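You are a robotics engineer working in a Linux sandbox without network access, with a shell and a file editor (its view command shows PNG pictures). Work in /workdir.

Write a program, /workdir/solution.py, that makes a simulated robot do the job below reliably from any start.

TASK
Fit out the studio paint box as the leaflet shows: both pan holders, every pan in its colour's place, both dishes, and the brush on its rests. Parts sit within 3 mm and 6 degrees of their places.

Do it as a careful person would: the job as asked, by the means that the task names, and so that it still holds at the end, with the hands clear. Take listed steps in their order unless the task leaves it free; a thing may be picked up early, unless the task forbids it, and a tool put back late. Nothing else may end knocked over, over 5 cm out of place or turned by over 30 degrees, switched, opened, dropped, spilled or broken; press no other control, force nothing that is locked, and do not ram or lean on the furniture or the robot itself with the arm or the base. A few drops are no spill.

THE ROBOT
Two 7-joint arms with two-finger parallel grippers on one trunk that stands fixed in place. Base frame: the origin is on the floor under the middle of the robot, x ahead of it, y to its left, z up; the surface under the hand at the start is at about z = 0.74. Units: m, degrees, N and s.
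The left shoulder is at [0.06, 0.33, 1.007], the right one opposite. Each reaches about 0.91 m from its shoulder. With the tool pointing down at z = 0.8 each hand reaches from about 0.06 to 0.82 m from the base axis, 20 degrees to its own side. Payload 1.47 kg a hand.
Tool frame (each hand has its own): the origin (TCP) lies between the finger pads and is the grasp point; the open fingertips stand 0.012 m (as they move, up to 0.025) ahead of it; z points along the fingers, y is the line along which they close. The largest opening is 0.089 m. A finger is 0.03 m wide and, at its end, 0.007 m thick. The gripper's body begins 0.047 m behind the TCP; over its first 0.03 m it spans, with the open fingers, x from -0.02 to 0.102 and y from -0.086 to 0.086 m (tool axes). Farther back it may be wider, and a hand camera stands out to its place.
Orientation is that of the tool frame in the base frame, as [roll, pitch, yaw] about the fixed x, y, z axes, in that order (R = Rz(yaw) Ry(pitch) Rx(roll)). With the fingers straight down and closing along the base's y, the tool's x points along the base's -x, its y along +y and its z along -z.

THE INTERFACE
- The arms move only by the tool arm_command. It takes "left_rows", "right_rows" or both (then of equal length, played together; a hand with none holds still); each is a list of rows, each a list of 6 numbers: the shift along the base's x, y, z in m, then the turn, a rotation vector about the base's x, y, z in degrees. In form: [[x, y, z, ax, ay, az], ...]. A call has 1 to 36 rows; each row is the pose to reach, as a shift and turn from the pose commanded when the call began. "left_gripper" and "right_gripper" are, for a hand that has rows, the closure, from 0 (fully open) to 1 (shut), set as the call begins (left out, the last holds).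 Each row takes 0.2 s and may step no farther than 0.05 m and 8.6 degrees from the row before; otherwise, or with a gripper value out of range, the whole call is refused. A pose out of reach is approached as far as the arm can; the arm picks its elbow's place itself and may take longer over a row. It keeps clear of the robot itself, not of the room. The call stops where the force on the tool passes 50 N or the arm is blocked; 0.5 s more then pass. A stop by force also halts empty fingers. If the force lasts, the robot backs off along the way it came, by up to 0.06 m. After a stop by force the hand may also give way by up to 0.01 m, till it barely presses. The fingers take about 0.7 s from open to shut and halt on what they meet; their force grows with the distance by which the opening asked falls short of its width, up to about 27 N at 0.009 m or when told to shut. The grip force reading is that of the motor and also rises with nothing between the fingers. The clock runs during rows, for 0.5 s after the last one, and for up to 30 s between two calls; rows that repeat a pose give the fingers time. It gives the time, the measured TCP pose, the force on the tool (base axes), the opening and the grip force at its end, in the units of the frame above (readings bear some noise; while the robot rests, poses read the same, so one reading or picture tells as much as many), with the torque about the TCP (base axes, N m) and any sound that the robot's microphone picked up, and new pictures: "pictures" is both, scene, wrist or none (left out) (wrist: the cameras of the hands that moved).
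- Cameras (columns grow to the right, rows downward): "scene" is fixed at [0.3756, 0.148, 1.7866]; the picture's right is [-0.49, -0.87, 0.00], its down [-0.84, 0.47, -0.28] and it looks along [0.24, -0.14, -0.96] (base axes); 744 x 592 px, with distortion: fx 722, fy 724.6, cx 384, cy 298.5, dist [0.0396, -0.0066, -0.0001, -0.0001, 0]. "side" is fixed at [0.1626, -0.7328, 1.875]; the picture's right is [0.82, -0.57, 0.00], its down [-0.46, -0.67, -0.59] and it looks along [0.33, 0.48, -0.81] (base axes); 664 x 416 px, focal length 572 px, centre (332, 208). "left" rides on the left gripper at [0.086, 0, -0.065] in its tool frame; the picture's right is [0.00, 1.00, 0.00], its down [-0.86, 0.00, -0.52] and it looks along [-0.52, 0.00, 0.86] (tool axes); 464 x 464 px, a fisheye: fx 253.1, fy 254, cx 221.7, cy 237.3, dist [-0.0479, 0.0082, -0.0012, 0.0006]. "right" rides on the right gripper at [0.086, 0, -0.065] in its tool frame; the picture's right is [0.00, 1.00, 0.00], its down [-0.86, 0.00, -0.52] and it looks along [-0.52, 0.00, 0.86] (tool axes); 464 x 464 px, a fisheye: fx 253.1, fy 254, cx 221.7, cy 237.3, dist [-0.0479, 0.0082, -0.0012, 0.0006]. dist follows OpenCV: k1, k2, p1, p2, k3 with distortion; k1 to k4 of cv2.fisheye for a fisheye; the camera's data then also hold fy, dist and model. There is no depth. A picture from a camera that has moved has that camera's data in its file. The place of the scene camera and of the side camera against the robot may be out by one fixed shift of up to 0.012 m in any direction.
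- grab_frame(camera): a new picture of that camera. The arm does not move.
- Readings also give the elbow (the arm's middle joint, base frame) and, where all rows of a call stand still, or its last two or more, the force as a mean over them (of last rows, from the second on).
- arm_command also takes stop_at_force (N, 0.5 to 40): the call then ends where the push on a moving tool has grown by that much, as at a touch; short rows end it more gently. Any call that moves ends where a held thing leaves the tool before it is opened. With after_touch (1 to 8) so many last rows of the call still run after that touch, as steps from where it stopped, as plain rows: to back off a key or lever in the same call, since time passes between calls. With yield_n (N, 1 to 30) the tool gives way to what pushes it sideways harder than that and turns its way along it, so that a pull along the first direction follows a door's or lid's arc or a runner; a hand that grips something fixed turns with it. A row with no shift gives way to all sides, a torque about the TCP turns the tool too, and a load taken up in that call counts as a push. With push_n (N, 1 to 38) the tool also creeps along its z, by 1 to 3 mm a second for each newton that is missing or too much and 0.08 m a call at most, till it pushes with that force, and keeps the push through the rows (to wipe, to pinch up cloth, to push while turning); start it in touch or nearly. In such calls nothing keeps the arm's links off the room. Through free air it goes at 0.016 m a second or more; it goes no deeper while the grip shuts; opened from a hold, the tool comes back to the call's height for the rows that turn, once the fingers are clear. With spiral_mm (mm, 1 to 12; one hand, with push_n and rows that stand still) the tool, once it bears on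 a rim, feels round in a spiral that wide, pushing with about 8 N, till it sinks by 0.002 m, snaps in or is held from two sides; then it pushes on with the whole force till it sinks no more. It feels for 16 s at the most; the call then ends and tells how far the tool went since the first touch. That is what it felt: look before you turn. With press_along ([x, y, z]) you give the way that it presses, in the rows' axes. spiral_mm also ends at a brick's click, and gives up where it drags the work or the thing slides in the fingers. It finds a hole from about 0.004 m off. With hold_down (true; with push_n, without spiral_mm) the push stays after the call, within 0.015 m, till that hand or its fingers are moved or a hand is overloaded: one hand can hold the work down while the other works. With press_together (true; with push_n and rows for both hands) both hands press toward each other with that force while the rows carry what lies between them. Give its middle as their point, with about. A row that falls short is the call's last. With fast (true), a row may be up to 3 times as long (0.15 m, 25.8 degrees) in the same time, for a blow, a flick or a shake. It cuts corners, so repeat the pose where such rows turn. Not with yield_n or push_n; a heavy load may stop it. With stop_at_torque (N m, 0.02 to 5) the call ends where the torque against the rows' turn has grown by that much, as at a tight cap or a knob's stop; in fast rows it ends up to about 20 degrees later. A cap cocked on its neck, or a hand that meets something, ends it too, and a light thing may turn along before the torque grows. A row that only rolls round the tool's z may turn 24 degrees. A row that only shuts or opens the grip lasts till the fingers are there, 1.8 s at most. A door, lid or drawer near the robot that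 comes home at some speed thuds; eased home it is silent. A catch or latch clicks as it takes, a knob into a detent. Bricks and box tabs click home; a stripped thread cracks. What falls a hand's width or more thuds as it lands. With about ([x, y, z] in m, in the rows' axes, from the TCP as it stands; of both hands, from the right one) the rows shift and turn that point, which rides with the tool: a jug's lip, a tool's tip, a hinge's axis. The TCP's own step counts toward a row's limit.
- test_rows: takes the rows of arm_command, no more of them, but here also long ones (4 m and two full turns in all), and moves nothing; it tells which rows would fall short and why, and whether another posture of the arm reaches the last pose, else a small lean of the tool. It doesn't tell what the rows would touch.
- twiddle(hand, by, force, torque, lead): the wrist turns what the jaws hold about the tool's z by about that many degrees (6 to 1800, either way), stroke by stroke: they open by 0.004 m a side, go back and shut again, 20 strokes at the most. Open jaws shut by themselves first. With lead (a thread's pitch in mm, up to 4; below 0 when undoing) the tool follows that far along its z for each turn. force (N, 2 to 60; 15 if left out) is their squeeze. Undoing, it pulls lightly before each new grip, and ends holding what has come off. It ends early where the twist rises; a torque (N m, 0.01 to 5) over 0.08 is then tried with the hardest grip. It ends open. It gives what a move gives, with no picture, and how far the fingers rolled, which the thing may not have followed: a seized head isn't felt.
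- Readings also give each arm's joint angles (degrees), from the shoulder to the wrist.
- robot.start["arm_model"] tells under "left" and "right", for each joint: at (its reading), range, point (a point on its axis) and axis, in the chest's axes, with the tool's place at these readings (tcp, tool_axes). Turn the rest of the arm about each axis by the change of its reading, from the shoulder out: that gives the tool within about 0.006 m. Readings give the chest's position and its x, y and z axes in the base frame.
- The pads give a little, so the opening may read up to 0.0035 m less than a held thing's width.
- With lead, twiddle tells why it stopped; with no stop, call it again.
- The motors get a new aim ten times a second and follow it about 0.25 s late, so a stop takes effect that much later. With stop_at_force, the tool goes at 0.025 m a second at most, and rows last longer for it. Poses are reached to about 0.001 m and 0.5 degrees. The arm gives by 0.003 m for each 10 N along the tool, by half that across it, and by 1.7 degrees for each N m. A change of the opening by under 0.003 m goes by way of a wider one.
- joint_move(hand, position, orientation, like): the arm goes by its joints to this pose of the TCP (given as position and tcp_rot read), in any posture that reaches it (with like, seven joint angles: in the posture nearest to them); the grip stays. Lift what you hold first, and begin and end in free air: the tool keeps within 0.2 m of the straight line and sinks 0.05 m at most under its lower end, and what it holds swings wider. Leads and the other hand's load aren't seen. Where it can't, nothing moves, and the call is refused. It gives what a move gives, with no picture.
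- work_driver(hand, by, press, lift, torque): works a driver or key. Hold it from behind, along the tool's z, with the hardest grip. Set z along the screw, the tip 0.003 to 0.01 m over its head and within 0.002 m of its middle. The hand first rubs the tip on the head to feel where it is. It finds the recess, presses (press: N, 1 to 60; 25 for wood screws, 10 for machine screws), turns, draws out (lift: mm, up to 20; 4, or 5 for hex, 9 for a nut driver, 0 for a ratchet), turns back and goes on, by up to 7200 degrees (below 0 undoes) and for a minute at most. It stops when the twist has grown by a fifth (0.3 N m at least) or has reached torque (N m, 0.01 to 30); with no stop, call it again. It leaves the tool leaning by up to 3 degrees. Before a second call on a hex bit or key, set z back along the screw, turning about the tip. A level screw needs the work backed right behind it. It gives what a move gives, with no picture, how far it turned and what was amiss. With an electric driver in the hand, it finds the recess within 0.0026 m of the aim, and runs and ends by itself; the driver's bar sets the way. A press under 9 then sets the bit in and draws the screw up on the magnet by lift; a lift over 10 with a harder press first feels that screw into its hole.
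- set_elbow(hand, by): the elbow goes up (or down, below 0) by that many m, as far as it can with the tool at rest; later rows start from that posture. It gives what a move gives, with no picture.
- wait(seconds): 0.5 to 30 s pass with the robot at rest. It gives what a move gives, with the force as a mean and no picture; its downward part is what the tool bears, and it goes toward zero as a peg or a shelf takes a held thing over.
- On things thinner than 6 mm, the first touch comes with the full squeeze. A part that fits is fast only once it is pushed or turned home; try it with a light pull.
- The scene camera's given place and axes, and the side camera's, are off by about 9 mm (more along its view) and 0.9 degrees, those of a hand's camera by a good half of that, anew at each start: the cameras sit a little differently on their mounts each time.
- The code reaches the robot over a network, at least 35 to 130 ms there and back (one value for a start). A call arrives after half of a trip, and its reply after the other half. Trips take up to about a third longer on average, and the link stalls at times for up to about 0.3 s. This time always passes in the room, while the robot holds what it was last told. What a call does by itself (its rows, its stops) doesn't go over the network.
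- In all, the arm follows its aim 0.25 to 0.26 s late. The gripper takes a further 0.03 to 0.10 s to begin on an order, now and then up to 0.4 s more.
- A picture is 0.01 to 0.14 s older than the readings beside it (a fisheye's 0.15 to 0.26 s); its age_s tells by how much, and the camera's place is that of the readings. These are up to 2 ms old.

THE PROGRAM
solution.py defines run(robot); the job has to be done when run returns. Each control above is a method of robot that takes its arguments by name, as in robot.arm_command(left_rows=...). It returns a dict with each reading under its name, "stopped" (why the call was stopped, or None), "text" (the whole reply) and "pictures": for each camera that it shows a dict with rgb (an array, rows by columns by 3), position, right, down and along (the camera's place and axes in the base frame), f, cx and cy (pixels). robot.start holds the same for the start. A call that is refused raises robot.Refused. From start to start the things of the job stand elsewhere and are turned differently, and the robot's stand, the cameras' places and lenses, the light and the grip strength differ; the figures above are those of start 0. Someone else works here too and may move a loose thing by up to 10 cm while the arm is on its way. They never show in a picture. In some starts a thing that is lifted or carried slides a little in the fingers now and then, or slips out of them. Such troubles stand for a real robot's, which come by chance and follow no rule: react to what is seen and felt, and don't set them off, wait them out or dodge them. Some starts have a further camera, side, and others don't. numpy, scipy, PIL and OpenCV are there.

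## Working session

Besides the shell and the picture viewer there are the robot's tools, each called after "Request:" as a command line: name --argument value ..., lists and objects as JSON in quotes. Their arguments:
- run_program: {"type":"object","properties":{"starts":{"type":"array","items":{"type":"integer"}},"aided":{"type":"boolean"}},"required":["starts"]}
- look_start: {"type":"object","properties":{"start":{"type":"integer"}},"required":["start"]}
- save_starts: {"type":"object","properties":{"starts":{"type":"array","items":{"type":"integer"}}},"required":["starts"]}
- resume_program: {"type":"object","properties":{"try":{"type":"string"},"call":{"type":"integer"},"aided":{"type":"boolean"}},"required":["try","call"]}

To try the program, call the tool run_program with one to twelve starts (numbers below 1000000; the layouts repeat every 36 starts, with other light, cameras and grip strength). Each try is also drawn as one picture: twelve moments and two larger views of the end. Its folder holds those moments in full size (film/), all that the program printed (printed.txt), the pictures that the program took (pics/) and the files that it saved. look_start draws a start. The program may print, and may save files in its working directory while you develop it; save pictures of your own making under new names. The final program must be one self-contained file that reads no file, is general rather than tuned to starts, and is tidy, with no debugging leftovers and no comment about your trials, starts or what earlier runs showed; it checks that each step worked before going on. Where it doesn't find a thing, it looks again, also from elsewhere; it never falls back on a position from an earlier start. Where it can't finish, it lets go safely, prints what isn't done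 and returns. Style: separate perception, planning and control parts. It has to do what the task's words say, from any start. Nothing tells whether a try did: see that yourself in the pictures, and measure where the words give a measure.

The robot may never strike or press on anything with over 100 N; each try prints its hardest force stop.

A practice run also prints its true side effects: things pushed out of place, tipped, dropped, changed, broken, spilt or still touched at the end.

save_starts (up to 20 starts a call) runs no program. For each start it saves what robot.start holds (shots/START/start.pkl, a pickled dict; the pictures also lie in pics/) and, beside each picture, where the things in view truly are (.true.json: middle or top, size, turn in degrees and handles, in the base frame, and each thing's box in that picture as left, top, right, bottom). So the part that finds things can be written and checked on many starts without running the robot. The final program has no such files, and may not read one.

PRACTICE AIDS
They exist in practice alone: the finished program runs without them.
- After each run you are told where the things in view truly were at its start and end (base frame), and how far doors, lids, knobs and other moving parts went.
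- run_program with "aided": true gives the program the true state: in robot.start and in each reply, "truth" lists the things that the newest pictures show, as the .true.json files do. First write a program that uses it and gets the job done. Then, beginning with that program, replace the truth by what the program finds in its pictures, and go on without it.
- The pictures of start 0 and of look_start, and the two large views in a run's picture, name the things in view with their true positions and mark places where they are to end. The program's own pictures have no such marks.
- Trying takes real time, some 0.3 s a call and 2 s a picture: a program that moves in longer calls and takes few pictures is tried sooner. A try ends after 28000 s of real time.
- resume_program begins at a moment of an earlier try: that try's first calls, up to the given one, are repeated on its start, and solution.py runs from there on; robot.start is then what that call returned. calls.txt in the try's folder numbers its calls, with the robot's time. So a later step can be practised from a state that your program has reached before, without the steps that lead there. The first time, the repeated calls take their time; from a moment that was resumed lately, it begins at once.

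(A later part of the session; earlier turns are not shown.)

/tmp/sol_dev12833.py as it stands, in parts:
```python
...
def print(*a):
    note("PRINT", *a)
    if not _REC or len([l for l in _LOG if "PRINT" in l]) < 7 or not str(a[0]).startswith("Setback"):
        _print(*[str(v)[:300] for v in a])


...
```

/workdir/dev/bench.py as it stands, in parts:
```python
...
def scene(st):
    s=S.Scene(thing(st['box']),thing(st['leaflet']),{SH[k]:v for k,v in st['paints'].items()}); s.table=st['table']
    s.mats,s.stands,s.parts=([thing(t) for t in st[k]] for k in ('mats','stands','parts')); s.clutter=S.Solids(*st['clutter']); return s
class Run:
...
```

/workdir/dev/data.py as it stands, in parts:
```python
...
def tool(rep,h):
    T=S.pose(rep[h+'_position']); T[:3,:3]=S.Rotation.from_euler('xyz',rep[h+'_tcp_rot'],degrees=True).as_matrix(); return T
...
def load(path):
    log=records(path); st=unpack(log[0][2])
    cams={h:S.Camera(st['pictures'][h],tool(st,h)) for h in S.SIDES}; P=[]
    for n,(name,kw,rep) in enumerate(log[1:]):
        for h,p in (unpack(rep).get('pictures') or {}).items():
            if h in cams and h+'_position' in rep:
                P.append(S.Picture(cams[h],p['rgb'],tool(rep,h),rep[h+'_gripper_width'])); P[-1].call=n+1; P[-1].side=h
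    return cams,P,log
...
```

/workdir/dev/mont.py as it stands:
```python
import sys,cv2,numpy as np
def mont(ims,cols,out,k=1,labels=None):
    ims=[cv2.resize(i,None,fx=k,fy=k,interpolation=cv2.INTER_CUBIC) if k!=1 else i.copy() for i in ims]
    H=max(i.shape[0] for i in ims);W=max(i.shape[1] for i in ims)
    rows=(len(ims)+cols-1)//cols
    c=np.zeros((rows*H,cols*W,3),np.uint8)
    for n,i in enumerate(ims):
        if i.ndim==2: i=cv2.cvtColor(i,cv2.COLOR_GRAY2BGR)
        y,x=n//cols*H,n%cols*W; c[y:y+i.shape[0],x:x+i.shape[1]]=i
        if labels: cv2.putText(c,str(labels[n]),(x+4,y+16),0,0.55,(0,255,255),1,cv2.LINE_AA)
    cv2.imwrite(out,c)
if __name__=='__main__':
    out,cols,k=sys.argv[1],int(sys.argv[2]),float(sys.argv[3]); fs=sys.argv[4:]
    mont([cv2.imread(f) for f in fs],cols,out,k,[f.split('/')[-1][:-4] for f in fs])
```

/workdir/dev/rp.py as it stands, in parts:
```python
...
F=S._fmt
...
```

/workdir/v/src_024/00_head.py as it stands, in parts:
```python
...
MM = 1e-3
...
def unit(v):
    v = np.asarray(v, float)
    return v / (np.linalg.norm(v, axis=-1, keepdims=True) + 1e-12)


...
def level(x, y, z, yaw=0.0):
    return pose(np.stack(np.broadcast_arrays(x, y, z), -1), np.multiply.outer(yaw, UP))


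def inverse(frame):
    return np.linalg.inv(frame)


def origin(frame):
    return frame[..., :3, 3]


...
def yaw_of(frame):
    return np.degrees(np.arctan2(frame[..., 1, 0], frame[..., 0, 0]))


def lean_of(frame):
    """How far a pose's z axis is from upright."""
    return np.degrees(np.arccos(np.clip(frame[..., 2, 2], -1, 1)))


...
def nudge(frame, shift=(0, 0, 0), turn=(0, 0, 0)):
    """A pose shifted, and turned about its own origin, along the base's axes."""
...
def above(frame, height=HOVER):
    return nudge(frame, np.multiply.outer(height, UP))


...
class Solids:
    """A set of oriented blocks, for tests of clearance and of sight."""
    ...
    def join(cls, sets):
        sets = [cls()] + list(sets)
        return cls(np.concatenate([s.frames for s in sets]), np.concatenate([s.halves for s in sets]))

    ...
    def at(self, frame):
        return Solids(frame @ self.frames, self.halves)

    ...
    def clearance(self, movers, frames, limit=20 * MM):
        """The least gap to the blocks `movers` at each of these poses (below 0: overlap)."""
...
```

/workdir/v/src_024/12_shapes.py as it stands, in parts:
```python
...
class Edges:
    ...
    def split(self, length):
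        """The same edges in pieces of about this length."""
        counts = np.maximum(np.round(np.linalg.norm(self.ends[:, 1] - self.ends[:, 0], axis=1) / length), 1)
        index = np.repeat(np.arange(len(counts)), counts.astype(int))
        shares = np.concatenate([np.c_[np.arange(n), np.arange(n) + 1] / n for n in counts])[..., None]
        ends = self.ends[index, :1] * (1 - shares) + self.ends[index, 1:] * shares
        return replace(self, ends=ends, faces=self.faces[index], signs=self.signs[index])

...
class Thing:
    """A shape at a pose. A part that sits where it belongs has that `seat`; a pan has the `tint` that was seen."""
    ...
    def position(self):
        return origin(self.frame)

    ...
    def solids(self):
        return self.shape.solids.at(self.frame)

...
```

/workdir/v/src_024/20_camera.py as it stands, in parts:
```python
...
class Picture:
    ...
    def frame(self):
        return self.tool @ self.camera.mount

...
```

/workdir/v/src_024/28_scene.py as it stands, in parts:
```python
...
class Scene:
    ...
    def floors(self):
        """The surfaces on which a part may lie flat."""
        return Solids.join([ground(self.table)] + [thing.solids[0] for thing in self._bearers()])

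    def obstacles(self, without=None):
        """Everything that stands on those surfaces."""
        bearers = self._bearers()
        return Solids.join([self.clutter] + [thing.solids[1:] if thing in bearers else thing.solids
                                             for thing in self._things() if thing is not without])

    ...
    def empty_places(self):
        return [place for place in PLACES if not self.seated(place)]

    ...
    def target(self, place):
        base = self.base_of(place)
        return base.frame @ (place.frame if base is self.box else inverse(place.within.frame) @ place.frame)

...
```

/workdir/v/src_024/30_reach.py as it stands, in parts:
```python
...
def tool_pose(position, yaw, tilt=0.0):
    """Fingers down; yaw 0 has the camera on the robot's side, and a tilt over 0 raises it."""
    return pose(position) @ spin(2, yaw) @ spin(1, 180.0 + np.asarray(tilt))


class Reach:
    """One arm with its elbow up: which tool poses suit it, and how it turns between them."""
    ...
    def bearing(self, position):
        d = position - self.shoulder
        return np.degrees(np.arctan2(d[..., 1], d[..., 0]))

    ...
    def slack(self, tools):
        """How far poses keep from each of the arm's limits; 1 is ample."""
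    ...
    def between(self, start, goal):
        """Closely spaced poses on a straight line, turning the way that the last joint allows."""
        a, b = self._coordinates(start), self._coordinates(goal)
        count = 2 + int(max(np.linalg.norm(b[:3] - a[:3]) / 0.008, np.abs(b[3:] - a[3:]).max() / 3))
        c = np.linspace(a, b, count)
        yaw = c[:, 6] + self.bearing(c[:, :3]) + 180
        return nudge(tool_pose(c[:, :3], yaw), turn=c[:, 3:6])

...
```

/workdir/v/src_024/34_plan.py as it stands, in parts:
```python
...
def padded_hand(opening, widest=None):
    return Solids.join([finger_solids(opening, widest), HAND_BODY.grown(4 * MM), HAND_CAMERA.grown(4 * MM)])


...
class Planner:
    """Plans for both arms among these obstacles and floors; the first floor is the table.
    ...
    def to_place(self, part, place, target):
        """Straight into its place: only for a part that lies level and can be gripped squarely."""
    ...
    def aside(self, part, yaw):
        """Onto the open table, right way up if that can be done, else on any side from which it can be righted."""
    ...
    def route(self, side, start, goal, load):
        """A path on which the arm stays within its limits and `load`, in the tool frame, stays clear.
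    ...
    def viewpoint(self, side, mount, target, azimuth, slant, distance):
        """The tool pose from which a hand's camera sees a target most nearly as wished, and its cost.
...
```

View /workdir/runs/024_start63/film.png

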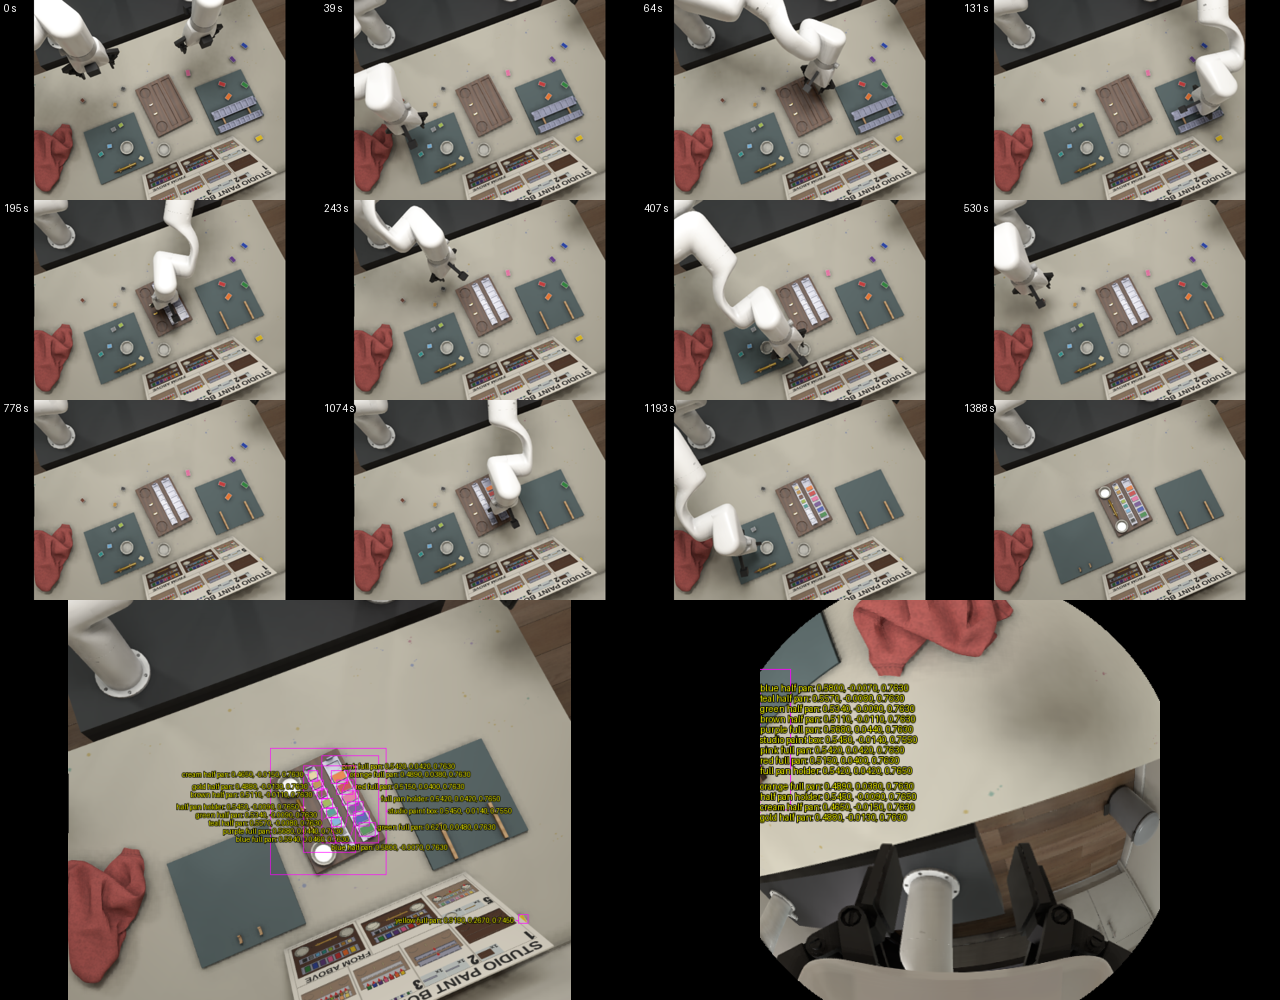

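```bash
cd /workdir && ls runs/024_start63/pics | wc -l; ls runs/024_start63/pics | head -12; cat runs/024_start63/pics/$(ls runs/024_start63/pics | grep json | sed -n 20p); echo; cat dev/bench.py dev/rp.py dev/data.py | head -120; cat dev/hook.py
```

```text
650
000_left.json
000_left.png
000_right.json
000_right.png
000_scene.json
000_scene.png
000_side.json
000_side.png
004_left.json
004_left.png
005_left.json
005_left.png
{"position": [0.7662, -0.4954, 0.9796], "right": [-0.2298, -0.9733, -0.0037], "down": [-0.9583, 0.2256, 0.1753], "along": [-0.1698, 0.0438, -0.9845], "f": 253.1, "cx": 221.7, "cy": 237.3, "fy": 254.0, "dist": [-0.0479, 0.0082, -0.0012, 0.0006], "model": "fisheye", "age_s": 0.257}
"""Recorded perception steps (snap.pkl) as live objects of the current source."""
from rp import *
cv2.setNumThreads(1)
SH={s.name:s for s in (S.FULL_PAN,S.HALF_PAN,S.FULL_HOLDER,S.HALF_HOLDER,S.DISH,S.BRUSH,S.BOX,S.LEAFLET,S.MAT,S.STRIP,S.CRADLE)}
PL={p.name:p for p in S.PLACES}
def thing(t): return S.Thing(SH[t[0]],t[1].copy(),t[2],t[3],PL.get(t[4]),t[5])
def scene(st):
    s=S.Scene(thing(st['box']),thing(st['leaflet']),{SH[k]:v for k,v in st['paints'].items()}); s.table=st['table']
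    s.mats,s.stands,s.parts=([thing(t) for t in st[k]] for k in ('mats','stands','parts')); s.clutter=S.Solids(*st['clutter']); return s
class Run:
    def __init__(s,name):
        s.name=name; s.start=int(name.split('start')[1]); d=pickle.load(open(f'/workdir/runs/{name}/snap.pkl','rb')); s.steps=d['steps']
        s.cams,P,s.log=load(f'/workdir/runs/{name}'); s.log=[(a,b,{k:v for k,v in c.items() if k!='pictures'}) for a,b,c in s.log]; s.C={p.call:p for p in P}
        for k,(m,b) in d['cams'].items(): s.cams[k].mount,s.cams[k].balance=m,b
    def live(s,step):
        sc=scene(step['before']); out=[]
        for a in step['args']:
            out.append({'box':lambda:sc.box,'part':lambda:sc.parts[a[1]],'place':lambda:PL[a[1]],'picture':lambda:s.C[a[1]],'solids':lambda:S.Solids(a[1],a[2]),'pictures':lambda:[s.C[c] for c in a[1]],'value':lambda:a[1]}[a[0]]())
        return sc,out
def runs(*pats):
    for pat in pats or ['0*']:
        for d in sorted(glob.glob(f'/workdir/runs/{pat}/snap.pkl')): yield Run(d.split('/')[-2])
def pan_edges(shape):
    l,w=shape.size[:2]/S.MM
    return S.Edges.join(shape.edges,S.Edges.outline(S.rectangle(l-2.6,w-2.6),5,sign=-1))
def gap(shape,a,b):
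    """largest corner distance (mm) between two poses of a block"""
    A,B=(S.transform(f,S.CORNERS*shape.size/2) for f in (a,b))
    return np.linalg.norm(A[:,None]-B,axis=2).min(1).max()/S.MM
from data import *
import time
def replay(path,n0=30):
    cams,P,log=load(path); first=P[:n0]
    for c in cams.values(): S.balance_colours(c,first[:18])
    box=S.find_box(first[:18],.74); S.calibrate(list(cams.values()),first,box)
    return cams,P,box,{p.call:p for p in P}
def crop(p,c,r=24,k=4,gain=150):
    u=p.project(c[None])[0]; M=np.array([[k,0,r*k-k*u[0]],[0,k,r*k-k*u[1]]],np.float32)
    return cv2.warpAffine(bgr(p.image*gain),M,(2*r*k,2*r*k),flags=cv2.INTER_CUBIC),M
def overlay(im,M,p,edges,frame,col=(0,0,255)):
    px,clear=S.draw_edges(edges,frame[None],p)
    for a,b in px[0][clear[0]]:
        cv2.line(im,tuple(np.round((M@np.r_[a,1])*16).astype(int)),tuple(np.round((M@np.r_[b,1])*16).astype(int)),col,1,cv2.LINE_AA,4)
F=S._fmt
def delta(a,b): return F(S.nudge(S.pose(),S.origin(a)-S.origin(b),S.turn_of(a@S.inverse(b))))
import pickle, glob, json, sys, numpy as np, cv2, importlib.util, os
sys.path.insert(0,'/workdir/dev')
from mont import mont
PATH='/tmp/sol_dev%d.py'%os.getpid()
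def module():
    src=''.join(open(f).read() for f in sorted(glob.glob('/workdir/src/*.py'))+['/workdir/dev/hook.py'])
    open(PATH,'w').write(src)
    spec=importlib.util.spec_from_file_location('sol_dev',PATH); m=importlib.util.module_from_spec(spec); sys.modules['sol_dev']=m; spec.loader.exec_module(m); import linecache; linecache.getlines(PATH); return m
S=module()
def unpack(rep):
    rep=dict(rep)
    if rep.get('pictures'): rep['pictures']={k:dict(v,rgb=cv2.imdecode(v['rgb'],1)) for k,v in rep['pictures'].items()}
    return rep
def tool(rep,h):
    T=S.pose(rep[h+'_position']); T[:3,:3]=S.Rotation.from_euler('xyz',rep[h+'_tcp_rot'],degrees=True).as_matrix(); return T
def records(path):
    f=open(path+'/rec.pkl','rb'); out=[]
    while True:
        try: out.append(pickle.load(f))
        except (EOFError,pickle.UnpicklingError): break
    return out[0] if isinstance(out[0],list) else out
def load(path):
    log=records(path); st=unpack(log[0][2])
    cams={h:S.Camera(st['pictures'][h],tool(st,h)) for h in S.SIDES}; P=[]
    for n,(name,kw,rep) in enumerate(log[1:]):
        for h,p in (unpack(rep).get('pictures') or {}).items():
            if h in cams and h+'_position' in rep:
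                P.append(S.Picture(cams[h],p['rgb'],tool(rep,h),rep[h+'_gripper_width'])); P[-1].call=n+1; P[-1].side=h
    return cams,P,log
def surveydir(i): return sorted(glob.glob(f'/workdir/data/start{i}'))[-1]
def truth(i):
    T={}
    for f in glob.glob(f'/workdir/shots/{i}/pics/*.true.json'):
        for t in json.load(open(f))['things']: T[t['name']]=t
    return T
def bgr(a,gain=1): return np.clip(a*gain,0,255).astype(np.uint8)[:,:,::-1].copy()


# ---- dev hook (not part of the final program) ----
import pickle as _pickle, time as _time, traceback as _tb, os as _os

_LOG = []
_REC = None
_MOST_CALLS = 620


def _fmt(v):
    if isinstance(v, Thing):
        p = v.position / MM
        return "<%s %.1f,%.1f,%.1f y%.0f l%.0f q%.2f%s>" % (v.shape.name, *p, yaw_of(v.frame), lean_of(v.frame), v.quality, " S" if v.seat else "")
    if isinstance(v, Transfer):
        t = v.part.frame @ v.pick
        return "%s %s -> %s w%.0f/%.0f lean%.0f cost%.2f tip%s" % (v.side, _fmt(v.part), v.place.name if v.place else "aside" + _fmt(v.goal), v.grips.width / MM, v.grips.opening / MM, 180 - lean_of(t), v.cost, np.round(origin(inverse(v.hold)) / MM - [0, 0, tip_reach(v.grips.width) / MM], 1))
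    if isinstance(v, Scene):
        ch = {id(p): k.name for k, p in v.choice().items()}
        return "\n   ".join([""] + ["%s %s" % (ch.get(id(p), "-"), _fmt(p)) for p in v.loose() + v.stands + v.mats + [v.box, v.leaflet]] + ["missing " + str([p.name for p in v.empty_places() if p.name not in ch.values()]) + " clutter %d" % len(v.clutter)])
    if isinstance(v, np.ndarray) and v.shape == (4, 4):
        return "[%.1f %.1f %.1f|%.1f %.1f %.1f]" % (*(origin(v) / MM), *turn_of(v))
    if isinstance(v, (float, np.floating)):
        return "%.2f" % v
    return str(v)


def note(*a):
    if a[0] in ("track", "box"):
        d = nudge(pose(), origin(a[2]) - a[1].position, turn_of(a[2] @ inverse(a[1].frame)))
        a = (a[0], a[1].shape.name, d, a[3])
    line = "%d %s" % (len(_REC.log) - 1 if _REC else 0, " ".join(_fmt(v) for v in a))
    _LOG.append(line)
    if _REC and _REC.live:
        with open("log.txt", "a") as f:
            f.write(line + "\n")


_print = print


def print(*a):
    note("PRINT", *a)
    if not _REC or len([l for l in _LOG if "PRINT" in l]) < 7 or not str(a[0]).startswith("Setback"):
        _print(*[str(v)[:300] for v in a])


class _Recorder:
    def __init__(self, robot, live=True):
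        self._robot, self.Refused, self.start, self.log, self.live = robot, robot.Refused, robot.start, [], live
        self._add("start", {}, robot.start)

    def _add(self, name, kw, reply):
        self.log.append(name)
        if not self.live:
            return
        reply = dict(reply)
        if reply.get("pictures"):
            reply["pictures"] = {k: dict(v, rgb=cv2.imencode(".png", v["rgb"])[1]) for k, v in reply["pictures"].items()}
        with open("rec.pkl", "ab") as f:
            _pickle.dump((name, kw, reply), f)

    def __getattr__(self, name):
        def call(**kw):
            if len(self.log) > _MOST_CALLS:
                raise RuntimeError("call budget used up")
            try:
                reply = getattr(self._robot, name)(**kw)
            except self.Refused as e:
                self._add(name, kw, {"refused": str(e)})
                raise
            self._add(name, kw, reply)
            return reply
        return call


_SIGNS = {}
_PLANS = {}


def _sabotage(robot):
    """Practice only: misplace or drop some parts on purpose, to try the recovery."""
    global _MOST_CALLS
    plan = dict(_PLANS.get(_SIGNS.get(tuple(robot.start["left_position"])), {}))
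    if not plan:
        return
    _MOST_CALLS, Job.MOST_SETBACKS = 900, 14
    plain = Worker._insert

    def insert(self, arm, move):
        what = plan.pop(move.place.name, None)
        if what is None:
            return plain(self, arm, move)
        note("SABOTAGE", move.place.name, what)
        scene, place = self.scene, move.place
        hover = above(self._holding_at(scene.target(place) @ move.goal))
        if isinstance(what, float):
            path = self.planner().route(arm.side, above(arm.tool), hover, Solids.join([padded_hand(arm.opening), self.load.solids]))
            arm.follow(path[:max(int(what * len(path)), 2)])
            arm.set_opening(min(arm.opening + 20 * MM, OPENINGS[-1]))
            arm.set_opening(0.0)
            raise Trouble("dropped on purpose")
        picture = self._travel(arm, hover, look=True, lift=HOVER)
        scene.track(scene.base_of(place), picture, self.load.solids.at(arm.tool))
        arm.feel_down(self._holding_at(scene.target(place) @ pose(np.array(what + (0,)) * MM) @ move.goal), 9 * MM, 2 * MM)
        return True
    Worker._insert = insert


_plain_run = run


def run(robot):
    global _REC
    cv2.setNumThreads(1)
    Job.MOST_SETBACKS = 8
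    _REC = _Recorder(robot)
    _sabotage(robot)
    t0, c0 = _time.time(), _time.process_time()
    try:
        _plain_run(_REC)
    except Exception:
        _print(_tb.format_exc()[-900:])
        note(_tb.format_exc())
    _print("calls %d real %.0fs cpu %.0fs" % (len(_REC.log), _time.time() - t0, _time.process_time() - c0))
```

```bash
cd /workdir && cat src/10_hand.py src/20_camera.py; grep -n "LEAFLET\|WORK_AREA\|HOVER" src/*.py | cut -c1-170 | head -30
```

```text
# ----------------------------------------------------------------------------------------------
# Known shapes: the hand
# ----------------------------------------------------------------------------------------------

OPENINGS = np.array([0, 17.9, 30.5, 44.5, 62, 89]) * MM
CLOSURES = np.array([1, 0.8, 0.65, 0.5, 0.3, 0])
TIP_REACHES = np.array([24.4, 25.5, 25.0, 23.6, 20.6, 12.5]) * MM
PAD_HALF_WIDTH = 15 * MM

HAND_BODY = Solids.spanning((-25, 25, -55, 55, -90, -47), (-38, 38, -55, 55, -140, -90),
                            (-58, -32, -17, 17, -125, -78), (-48, 48, -48, 48, -270, -140))
HAND_CAMERA = Solids.spanning((72, 110, -17, 17, -100, -61), (20, 80, -25, 25, -105, -68))


def closure_for(opening):
    return float(np.interp(opening, OPENINGS, CLOSURES))


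def tip_reach(opening):
    """How far the fingertips stand ahead of the TCP."""
    return np.interp(opening, OPENINGS, TIP_REACHES)


def finger_solids(opening, widest=None):
    """Both fingers in the tool frame; with `widest`, the room they sweep in opening to that."""
    widest = opening if widest is None else widest
    inner, outer = opening / MM / 2, widest / MM / 2
    tip = max(tip_reach(opening), tip_reach(widest)) / MM
    finger = [(-15, 15, inner, outer + 7, tip - 40, tip), (-8, 8, inner, outer + 13.5, tip - 40, tip - 7),
              (-13, 13, inner, outer + 30, tip - 53, tip - 38),
              (-13, 13, inner, min(outer + 52, 86), tip - 75, tip - 50)]
    return Solids.spanning(*finger, *[(x0, x1, -y1, -y0, z0, z1) for x0, x1, y0, y1, z0, z1 in finger])


# ----------------------------------------------------------------------------------------------
# Perception: the hand cameras
# ----------------------------------------------------------------------------------------------

class Camera:
    """A fisheye camera on a hand: its lens, its mount in the tool frame and its colour cast."""

    FIELD = 58.0

    def __init__(self, data, tool):
        self.focal = np.array([data["f"], data["fy"]], np.float32)
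        self.centre = np.array([data["cx"], data["cy"]], np.float32)
        self.bend = np.array(data["dist"], np.float32)
        self.shape = data["rgb"].shape[:2]
        frame = pose(data["position"])
        frame[:3, :3] = Rotation.from_matrix(np.c_[data["right"], data["down"], data["along"]]).as_matrix()
        self.mount = inverse(tool) @ frame
        self.balance = np.ones(3, np.float32)
        self._masks = {}

    def _stretch(self, angle):
        square = angle * angle
        k = self.bend
        return 1 + square * (k[0] + square * (k[1] + square * (k[2] + square * k[3])))

    def pixels(self, local):
        """Where points given in the camera's own frame appear."""
        radius = np.hypot(local[..., 0], local[..., 1]) + 1e-9
        angle = np.minimum(np.arctan2(radius, local[..., 2]), 1.5)
        return local[..., :2] * (angle * self._stretch(angle) / radius)[..., None] * self.focal + self.centre

    def rays(self, pixels):
        offset = (pixels - self.centre) / self.focal
        radius = np.linalg.norm(offset, axis=-1, keepdims=True) + 1e-9
        angle = radius
        for _ in range(6):
            angle = radius / self._stretch(angle)
        return np.concatenate([offset / radius * np.sin(angle), np.cos(angle)], -1)

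    def mask(self, opening):
        """1 where the picture shows the room, 0 at its rim and where the hand is in the way."""
        key = round(opening / MM)
        if key not in self._masks:
            rows, columns = self.shape
            rays = self.rays(np.stack(np.meshgrid(np.arange(0, columns, 2), np.arange(0, rows, 2)), -1) + 0.5)
            hand = Solids.join([finger_solids(opening).grown(0.8 * MM), HAND_BODY])
            hidden = hand.hide(origin(self.mount), transform(self.mount, rays.reshape(-1, 3)))
            free = ~hidden.reshape(rays.shape[:2]) & (rays[..., 2] > np.cos(np.radians(self.FIELD)))
            free = cv2.resize(free.astype(np.uint8), (columns, rows), interpolation=cv2.INTER_NEAREST)
            free = cv2.erode(free, np.ones((5, 5), np.uint8), borderValue=0)
            self._masks[key] = free.astype(np.float32)
        return self._masks[key]


def sample(image, pixels):
    """The image's values at these places, 0 outside it."""
    flat = np.ascontiguousarray(pixels, np.float32).reshape(-1, 2)
    padded = np.zeros((len(flat) // 1024 + 1, 1024, 2), np.float32)
    padded.reshape(-1, 2)[:len(flat)] = flat
    values = cv2.remap(image, padded, None, cv2.INTER_LINEAR)
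    return values.reshape((-1,) + image.shape[2:])[:len(flat)].reshape(pixels.shape[:-1] + image.shape[2:])


class Picture:
    """One picture of a hand camera, with the tool pose at which it was taken."""

    def __init__(self, camera, rgb, tool, opening):
        self.camera, self.rgb, self.tool, self.opening = camera, rgb, tool, opening

    @property
    def frame(self):
        return self.tool @ self.camera.mount

    @property
    def eye(self):
        return origin(self.frame)

    @property
    def image(self):
        return self.rgb * self.camera.balance

    def project(self, points):
        frame = self.frame.astype(points.dtype)
        return self.camera.pixels((points - origin(frame)) @ frame[:3, :3])

    def shows(self, pixels):
        return sample(self.camera.mask(self.opening), pixels) > 0.99


src/00_head.py:22:HOVER = 43 * MM
src/00_head.py:102:def above(frame, height=HOVER):
src/12_shapes.py:152:                         for x0, x1, y0, y1 in LEAFLET_PANELS])
src/12_shapes.py:153:    solids = Solids.join([Solids.spanning((-211, 211, 6, 306, -8, 0)).at(LEAFLET_SLOPE),
src/12_shapes.py:155:    return Shape("leaflet", (420, 297, 0), edges.split(20 * MM).at(LEAFLET_SLOPE), solids)
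src/12_shapes.py:160:LEAFLET_SLOPE = spin(0, 60)
src/12_shapes.py:161:LEAFLET_PANELS = ((57, 194.3, 21.3, 120.3), (-94, 43, 33.7, 120.3))
src/12_shapes.py:162:LEAFLET_PLAN_MIDDLE, LEAFLET_PLAN_SCALE = np.array([125.7, 70.8]), 0.592
src/12_shapes.py:163:LEAFLET_SHADE = 0.78
src/12_shapes.py:167:DISH, BRUSH, BOX, LEAFLET = dish_shape(), brush_shape(), box_shape(), leaflet_shape()
src/24_find.py:34:WORK_AREA = np.array([[0.2, -0.68], [1.0, 0.68]])
src/24_find.py:42:        self.xy = np.stack(np.meshgrid(*(np.arange(*ends, cell) for ends in WORK_AREA.T), indexing="ij"), -1)
src/24_find.py:116:    points = transform(boards @ LEAFLET_SLOPE, np.c_[u.ravel(), v.ravel(), 0 * u.ravel()])
src/24_find.py:119:    panels = sum((x0 < u) & (u < x1) & (y0 < v) & (v < y1) for x0, x1, y0, y1 in LEAFLET_PANELS).astype(np.float32)
src/24_find.py:124:    views = best_pictures(pictures, origin(frame @ LEAFLET_SLOPE @ pose([0.05, 0.06, 0])), 6)
src/24_find.py:125:    frames, _ = EdgeScore(views, width=3).climb(LEAFLET.edges, frame[None], 6 * MM, 2, SLIDING, count=150)
src/24_find.py:126:    leaflet = Thing(LEAFLET, *fit(LEAFLET.edges, frames[0], views, SLIDING, (5, 3, 2)))
src/24_find.py:135:        spots = np.c_[LEAFLET_PLAN_MIDDLE + LEAFLET_PLAN_SCALE * pockets, np.zeros(row.count)] * MM
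src/24_find.py:136:        spots = transform(leaflet.frame @ LEAFLET_SLOPE, spots)
src/24_find.py:138:        paints[row.pan] = printed / LEAFLET_SHADE
src/26_pans.py:24:    within = np.all((WORK_AREA[0] < points[:, :2]) & (points[:, :2] < WORK_AREA[1]), axis=1)
src/34_plan.py:46:        gap = self.obstacles.clearance(hand, above(tools[:, None], np.array([0, 15 * MM, HOVER])), 3.5 * MM).min(1)
src/50_job.py:58:                arm.follow([above(arm.tool, 2 * HOVER)])
src/50_job.py:199:                               lift=HOVER)
src/50_job.py:216:        self._travel(arm, above(tool), lift=HOVER)
```

```bash
cd /workdir && grep -n -B6 -A3 "no free route" runs/023_start57/log.txt | cut -c1-200; ls runs | grep -E "start(27|63)$"; ls runs/*/snap.pkl | wc -l; sed -n 143,167p src/12_shapes.py; ls data
```

```text
367-148 track full pan holder [-0.4 -0.3 0.0|0.0 0.0 -0.1] 0.98
368-150 insert [-0.5 -0.1 -0.4|0.1 -0.1 0.2]
369-152 track full pan holder [-0.1 0.3 0.0|0.0 0.0 -0.1] 0.95
370-152 tint full pan 1 [0.14 0.2  0.31 0.37 0.5  0.65 0.39]
371-152 confirm full pan 1 True 1 [0.3 -0.3 0.0|0.0 0.0 0.2] 0.83
372-152 carry left <full pan 859.3,245.8,743.9 y90 l0 q0.88> -> aside[400.0 0.0 749.1|23.5 -23.5 87.6] w30/49 lean48 cost7.22 tip[-12.   0.  -3.]
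373:152 PRINT Setback: the left arm has no free route.
374-173 box box [0.6 -0.2 0.0|0.0 0.0 0.2] 0.82
375-173 confirm full pan holder True 5 [0.2 -0.6 0.0|0.0 0.0 -0.1] 0.99
376-173 confirm half pan holder True 5 [0.1 -0.6 0.0|0.0 0.0 0.0] 0.86
018_start27
024_start63
37
    edges = Edges.join(Edges.outline(rectangle(232, 168), 0),
                       *[Edges.outline(h, 0, sign=1, hole=True) for h in hollows])
    solids = Solids.join([Solids.spanning((-116, 116, -84, 84, -18, 0)), rest_solids(-50)])
    return Shape("box", (232, 168, 18), edges.split(16 * MM), solids)


def leaflet_shape():
    """The origin is the middle of the lower edge; the board leans away along y."""
    edges = Edges.join(*[Edges.outline(rectangle(x1 - x0, y1 - y0, (x0 + x1) / 2, (y0 + y1) / 2), 0, sign=-1)
                         for x0, x1, y0, y1 in LEAFLET_PANELS])
    solids = Solids.join([Solids.spanning((-211, 211, 6, 306, -8, 0)).at(LEAFLET_SLOPE),
                          Solids.spanning((-211, 211, 5, 175, 0, 5), (-2000, 2000, 175, 200, 0, 1000))])
    return Shape("leaflet", (420, 297, 0), edges.split(20 * MM).at(LEAFLET_SLOPE), solids)


HOLLOW = 4 * MM
PAN_RIM = 1.3 * MM
LEAFLET_SLOPE = spin(0, 60)
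LEAFLET_PANELS = ((57, 194.3, 21.3, 120.3), (-94, 43, 33.7, 120.3))
LEAFLET_PLAN_MIDDLE, LEAFLET_PLAN_SCALE = np.array([125.7, 70.8]), 0.592
LEAFLET_SHADE = 0.78

FULL_PAN, HALF_PAN = pan_shape("full pan", 19, 30), pan_shape("half pan", 16, 19)
FULL_HOLDER, HALF_HOLDER = holder_shape("full pan holder", FULL_PAN, 7), holder_shape("half pan holder", HALF_PAN, 8)
DISH, BRUSH, BOX, LEAFLET = dish_shape(), brush_shape(), box_shape(), leaflet_shape()
start0
start11
start14
start16
start19
start21
start22
start26
start29
start3
start4
start6
start7
start8
start9
```

```bash
cd /workdir && cat > dev/t62.py <<'E'
# wrist pictures of a final-build run that show a point best:  t62 RUN x y z first last
import sys,glob,json,cv2,numpy as np
d='/workdir/runs/'+sys.argv[1]; c=np.array([float(v) for v in sys.argv[2:5]])/1000; a,b=int(sys.argv[5]),int(sys.argv[6]); L=[]
for f in sorted(glob.glob(d+'/pics/*.json')):
    n=int(f.split('/')[-1].split('_')[0]); j=json.load(open(f))
    if a<=n<=b and j.get('model')=='fisheye':
        v=c-j['position']; ang=np.degrees(np.arccos(v@j['along']/np.linalg.norm(v)))
        if ang<45: L.append((np.linalg.norm(v),f))
ims=[]
for r,f in sorted(L)[:6]:
    im=cv2.imread(f[:-4]+'png'); cv2.putText(im,f.split('/')[-1],(4,14),0,.5,(0,0,255),1); ims.append(im)
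while len(ims)%3: ims.append(0*ims[0])
cv2.imwrite('/workdir/v/m.png',np.vstack([np.hstack(ims[i:i+3]) for i in range(0,len(ims),3)]))
E
python dev/t62.py 024_start63 919 267 745 60 140
```

```text
(no output)
```

View /workdir/v/m.png

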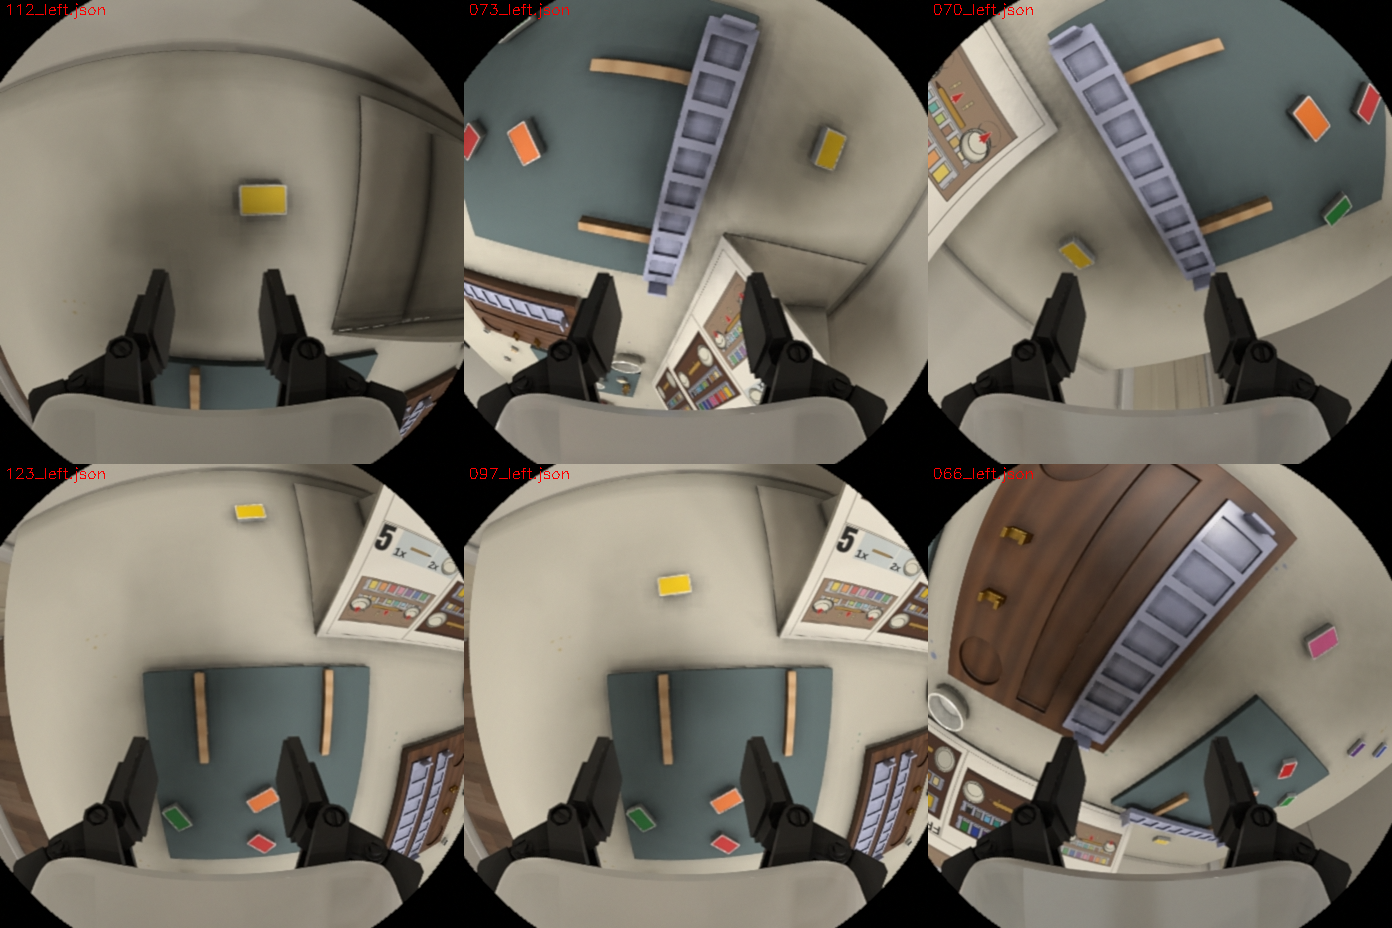

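```bash
cd /workdir && cat > dev/t63.py <<'E'
# far pans: is there a route for the transfer that the planner picks?
from bench import *
import itertools, time
R=Run('023_start57'); st=R.log[0][2]
reaches={h:S.Reach(st['arm_model'][h],np.array(st['chest position'])) for h in S.SIDES}
step=[s for s in R.steps if s['kind']=='update' and s['call']>150][0]
def rest(h): o=reaches[h].outward; return S.tool_pose([0.33,0.48*o,.98],180+20*o)
def trial(x,y,yaw,verbose=False):
    sc=scene(step['after']); sc.parts=[p for p in sc.parts if p.seat or p.position[0]<.8]
    part=S.Thing(S.FULL_PAN,S.level(x,y,sc.table+5*S.MM,yaw),.9); sc.parts.append(part)
    if sc.leaflet.solids.clearance(part.shape.solids,part.frame)<10*S.MM: return 'leaflet'
    place=[p for p in sc.empty_places() if p.shape is S.FULL_PAN][0]
    pl=S.Planner(reaches,sc.floors(),sc.obstacles(part)); tg=sc.target(place)
    direct=pl.to_place(part,place,tg); detour=pl.aside(part,S.yaw_of(tg))
    mv=direct if direct and (direct.cost<1.2 or not detour or direct.cost<detour.cost+1) else detour
    if not mv: return 'nomove'
    full=S.Planner(reaches,sc.floors(),sc.obstacles()); hover=S.above(part.frame@mv.pick)
    a=full.route(mv.side,rest(mv.side),hover,S.padded_hand(mv.grips.opening,.062))
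    load=S.Solids.join([S.padded_hand(mv.grips.width),part.shape.solids.at(S.inverse(mv.hold))])
    goal=(tg@mv.goal if mv.place else mv.goal)@mv.hold
    b=pl.route(mv.side,hover,S.above(goal),load)
    if verbose: return sc,part,mv,full,hover
    return '%s%s c%.1f l%.0f %s%s'%(mv.side[0],'D' if mv.place else 'A',mv.cost,180-S.lean_of(hover),'.' if a is not None else 'X','.' if b is not None else 'X')
if __name__=='__main__':
    print(F(scene(step['after']).leaflet))
    for x in (.86,.89,.92,.95):
        for y in (.25,.31,.4,-.3,-.4):
            print(x,y,' | '.join(trial(x,y,yaw).ljust(16) for yaw in (6,45,90,135)),flush=True)
E
time python dev/t63.py 2>&1 | cut -c1-200; grep -m1 leaflet runs/018_start27/log.txt
```

```text
<leaflet 780.0,-0.2,738.9 y-90 l0 q0.97>
0.86 0.25 lA c5.8 l36 ..   | lA c2.5 l30 ..   | lA c6.4 l30 ..   | lA c2.7 l30 ..  
0.86 0.31 lA c1.0 l24 ..   | lA c2.2 l36 ..   | lA c1.0 l24 ..   | lA c2.2 l36 ..  
0.86 0.4 lA c1.1 l24 ..   | lA c2.2 l36 ..   | lA c1.1 l24 ..   | lA c2.2 l36 ..  
0.86 -0.3 rA c1.0 l24 ..   | rA c2.2 l36 ..   | rA c1.0 l24 ..   | rA c2.2 l36 ..  
0.86 -0.4 rA c1.2 l24 ..   | rA c2.0 l36 ..   | rA c1.1 l24 ..   | rA c2.2 l36 ..  
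0.89 0.25 lA c10.2 l48 ..  | lA c4.5 l48 ..   | nomove           | lA c4.6 l48 ..  
0.89 0.31 lA c2.4 l36 ..   | lA c4.8 l42 ..   | lA c2.2 l30 ..   | lA c4.8 l42 ..  
0.89 0.4 lA c2.4 l36 ..   | lA c4.7 l42 ..   | lA c2.4 l36 ..   | lA c4.6 l48 ..  
0.89 -0.3 rA c2.4 l36 ..   | rA c4.8 l42 ..   | rA c2.2 l30 ..   | rA c4.8 l42 ..  
0.89 -0.4 rA c2.2 l36 ..   | rA c4.6 l48 ..   | rA c2.4 l36 ..   | rA c4.7 l42 ..  
0.92 0.25 nomove           | lA c10.6 l48 ..  | nomove           | nomove          
0.92 0.31 lA c5.2 l42 ..   | lA c7.2 l48 ..   | lA c4.3 l42 ..   | lA c7.3 l48 ..  
0.92 0.4 lA c5.4 l42 ..   | lA c7.6 l48 ..   | lA c4.3 l42 ..   | lA c7.5 l48 ..  
0.92 -0.3 rA c5.4 l42 ..   | rA c7.3 l48 ..   | rA c4.3 l42 ..   | rA c7.3 l48 ..  
0.92 -0.4 rA c5.5 l42 ..   | rA c7.5 l48 ..   | rA c4.3 l42 ..   | rA c7.6 l48 ..  
0.95 0.25 leaflet          | leaflet          | leaflet          | leaflet         
0.95 0.31 leaflet          | leaflet          | leaflet          | leaflet         
0.95 0.4 leaflet          | leaflet          | leaflet          | leaflet         
0.95 -0.3 leaflet          | leaflet          | leaflet          | leaflet         
0.95 -0.4 leaflet          | leaflet          | leaflet          | leaflet         
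   - <leaflet 780.2,-0.1,738.9 y-90 l0 q1.00>
real	1m29.072s
user	1m26.272s
sys	0m0.421s
```

```bash
cd /workdir && cat > dev/t64.py <<'E'
from t63 import *
def why(pl,side,start,goal,load):
    reach=pl.reaches[side]; MM=S.MM
    print('ends gap',(pl.obstacles.clearance(load,np.array([start,goal]))/MM).round(1),'slack',reach.slack(np.array([start,goal])).round(2).T.tolist())
    def drawn_in(tool,lift,back): return S.nudge(tool,(lift*S.UP+back*S.unit((reach.shoulder-S.origin(tool))*[1,1,0]))*MM)
    det=[[]]+[[drawn_in(start,*w),drawn_in(goal,*w)] for w in ((30,0),(50,30),(80,80),(120,0),(140,140))]
    front=np.array([0.48,0.4*reach.shoulder[1],pl.table+.2])
    det+=[[s[0],S.tool_pose(front,180+reach.bearing(front)),s[1]] for s in det[1:]]
    for stops in det:
        stops=[start]+stops+[goal]; path=np.concatenate([reach.between(a,b) for a,b in zip(stops,stops[1:])])
        print(len(stops),reach.slack(path).min(1).round(2),round(pl.obstacles.clearance(load,path).min()/MM,1))
if __name__=='__main__':
    sc,part,mv,full,hover=trial(.919,.267,6,True); print(F(mv))
    tg=np.array([.79,.1,.74]); re=reaches['left']
    start,c=full.viewpoint('left',R.cams['left'].mount,tg,re.bearing(tg),-6,.24); print(F(start),c)
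    why(full,'left',start,hover,S.padded_hand(mv.grips.opening,.062))
    sc,part,mv,full,hover=trial(.8593,.2458,90,True); print(F(mv))
    why(full,'left',tool(R.log[152][2],'left'),hover,S.padded_hand(.033,mv.grips.opening))
E
time python dev/t64.py 2>&1 | cut -c1-220
```

```text
left <full pan 919.0,267.0,743.9 y6 l0 q0.90> -> aside[400.0 0.0 747.4|11.8 11.8 -89.4] w30/47 lean42 cost6.73 tip[-6. -0.  3.]
[709.6 120.5 883.3|171.9 -26.4 31.9] 0.0018734006079601238
ends gap [20.   1.7] slack [[7.32, 8.23, 1.56, 4.58, 3.33, 12.99, 8.01], [0.68, 10.72, 0.2, 4.42, 1.57, 17.87, 10.97]]
2 [ 0.68  8.23  0.14  4.42  1.57 12.99  8.01] -26.7
4 [ 0.68  8.23  0.2   4.42  1.57 12.99  8.01] -23.0
4 [ 0.68  7.74 -0.11  4.39  1.57 12.28  8.01] -19.1
4 [ 0.68  6.77 -0.55  4.38  1.57 11.09  8.01] -18.9
4 [ 0.68  8.23  0.2   4.42  1.57 12.99  8.01] -19.6
4 [ 0.68  6.04 -0.58  4.38  1.57  9.66  8.01] -20.0
5 [0.68 5.69 0.2  4.42 1.57 7.25 8.01] -19.3
5 [ 0.68  5.69 -0.11  4.39  1.57  7.25  8.01] -19.1
5 [ 0.68  5.69 -0.55  4.38  1.57  7.25  8.01] -18.9
5 [0.68 5.69 0.2  4.42 1.57 7.25 8.01] -19.6
5 [ 0.68  5.69 -0.58  4.38  1.57  7.25  8.01] -20.0
left <full pan 859.3,245.8,743.9 y90 l0 q0.90> -> aside[400.0 0.0 749.1|23.5 -23.5 87.8] w30/49 lean48 cost7.25 tip[-12.   0.  -3.]
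ends gap [20.   7.2] slack [[6.43, 8.56, 3.36, 2.37, 4.42, 10.85, 7.34], [0.75, 10.69, 2.73, 1.52, 2.44, 16.61, 10.65]]
2 [ 0.75  8.48  1.91  1.5   2.44 10.85  7.34] -13.3
4 [ 0.75  8.56  2.13  1.52  2.38 10.85  7.34] -5.7
4 [ 0.75  7.93  2.03  1.43  2.44 10.17  7.34] 1.2
4 [0.75 6.91 1.95 1.26 2.44 9.02 7.34] 1.5
4 [ 0.74  8.56  2.73  1.52  2.19 10.85  7.34] 0.1
4 [0.75 6.04 2.24 1.25 2.44 7.64 7.34] 1.2
5 [0.75 5.69 1.93 1.52 2.38 7.25 7.34] -2.3
5 [0.75 5.69 1.92 1.43 2.44 7.25 7.34] 1.2
5 [0.75 5.67 1.91 1.26 2.44 7.25 7.34] 1.5
5 [0.74 5.69 2.41 1.52 2.19 7.25 7.34] 0.1
5 [0.75 5.58 2.1  1.25 2.44 7.25 7.34] 1.2
real	0m8.044s
user	0m7.778s
sys	0m0.365s
```

```bash
cd /workdir; python - <<'E'
import cv2,numpy as np
ims=[cv2.resize(cv2.imread(f'/workdir/runs/024_start63/pics/000_{n}.png'),None,fx=k,fy=k) for n,k in (('scene',1),('side',592/416))]
cv2.imwrite('/workdir/v/m.png',np.hstack([i[:592] for i in ims]))
E
```

```text
(no output)
```

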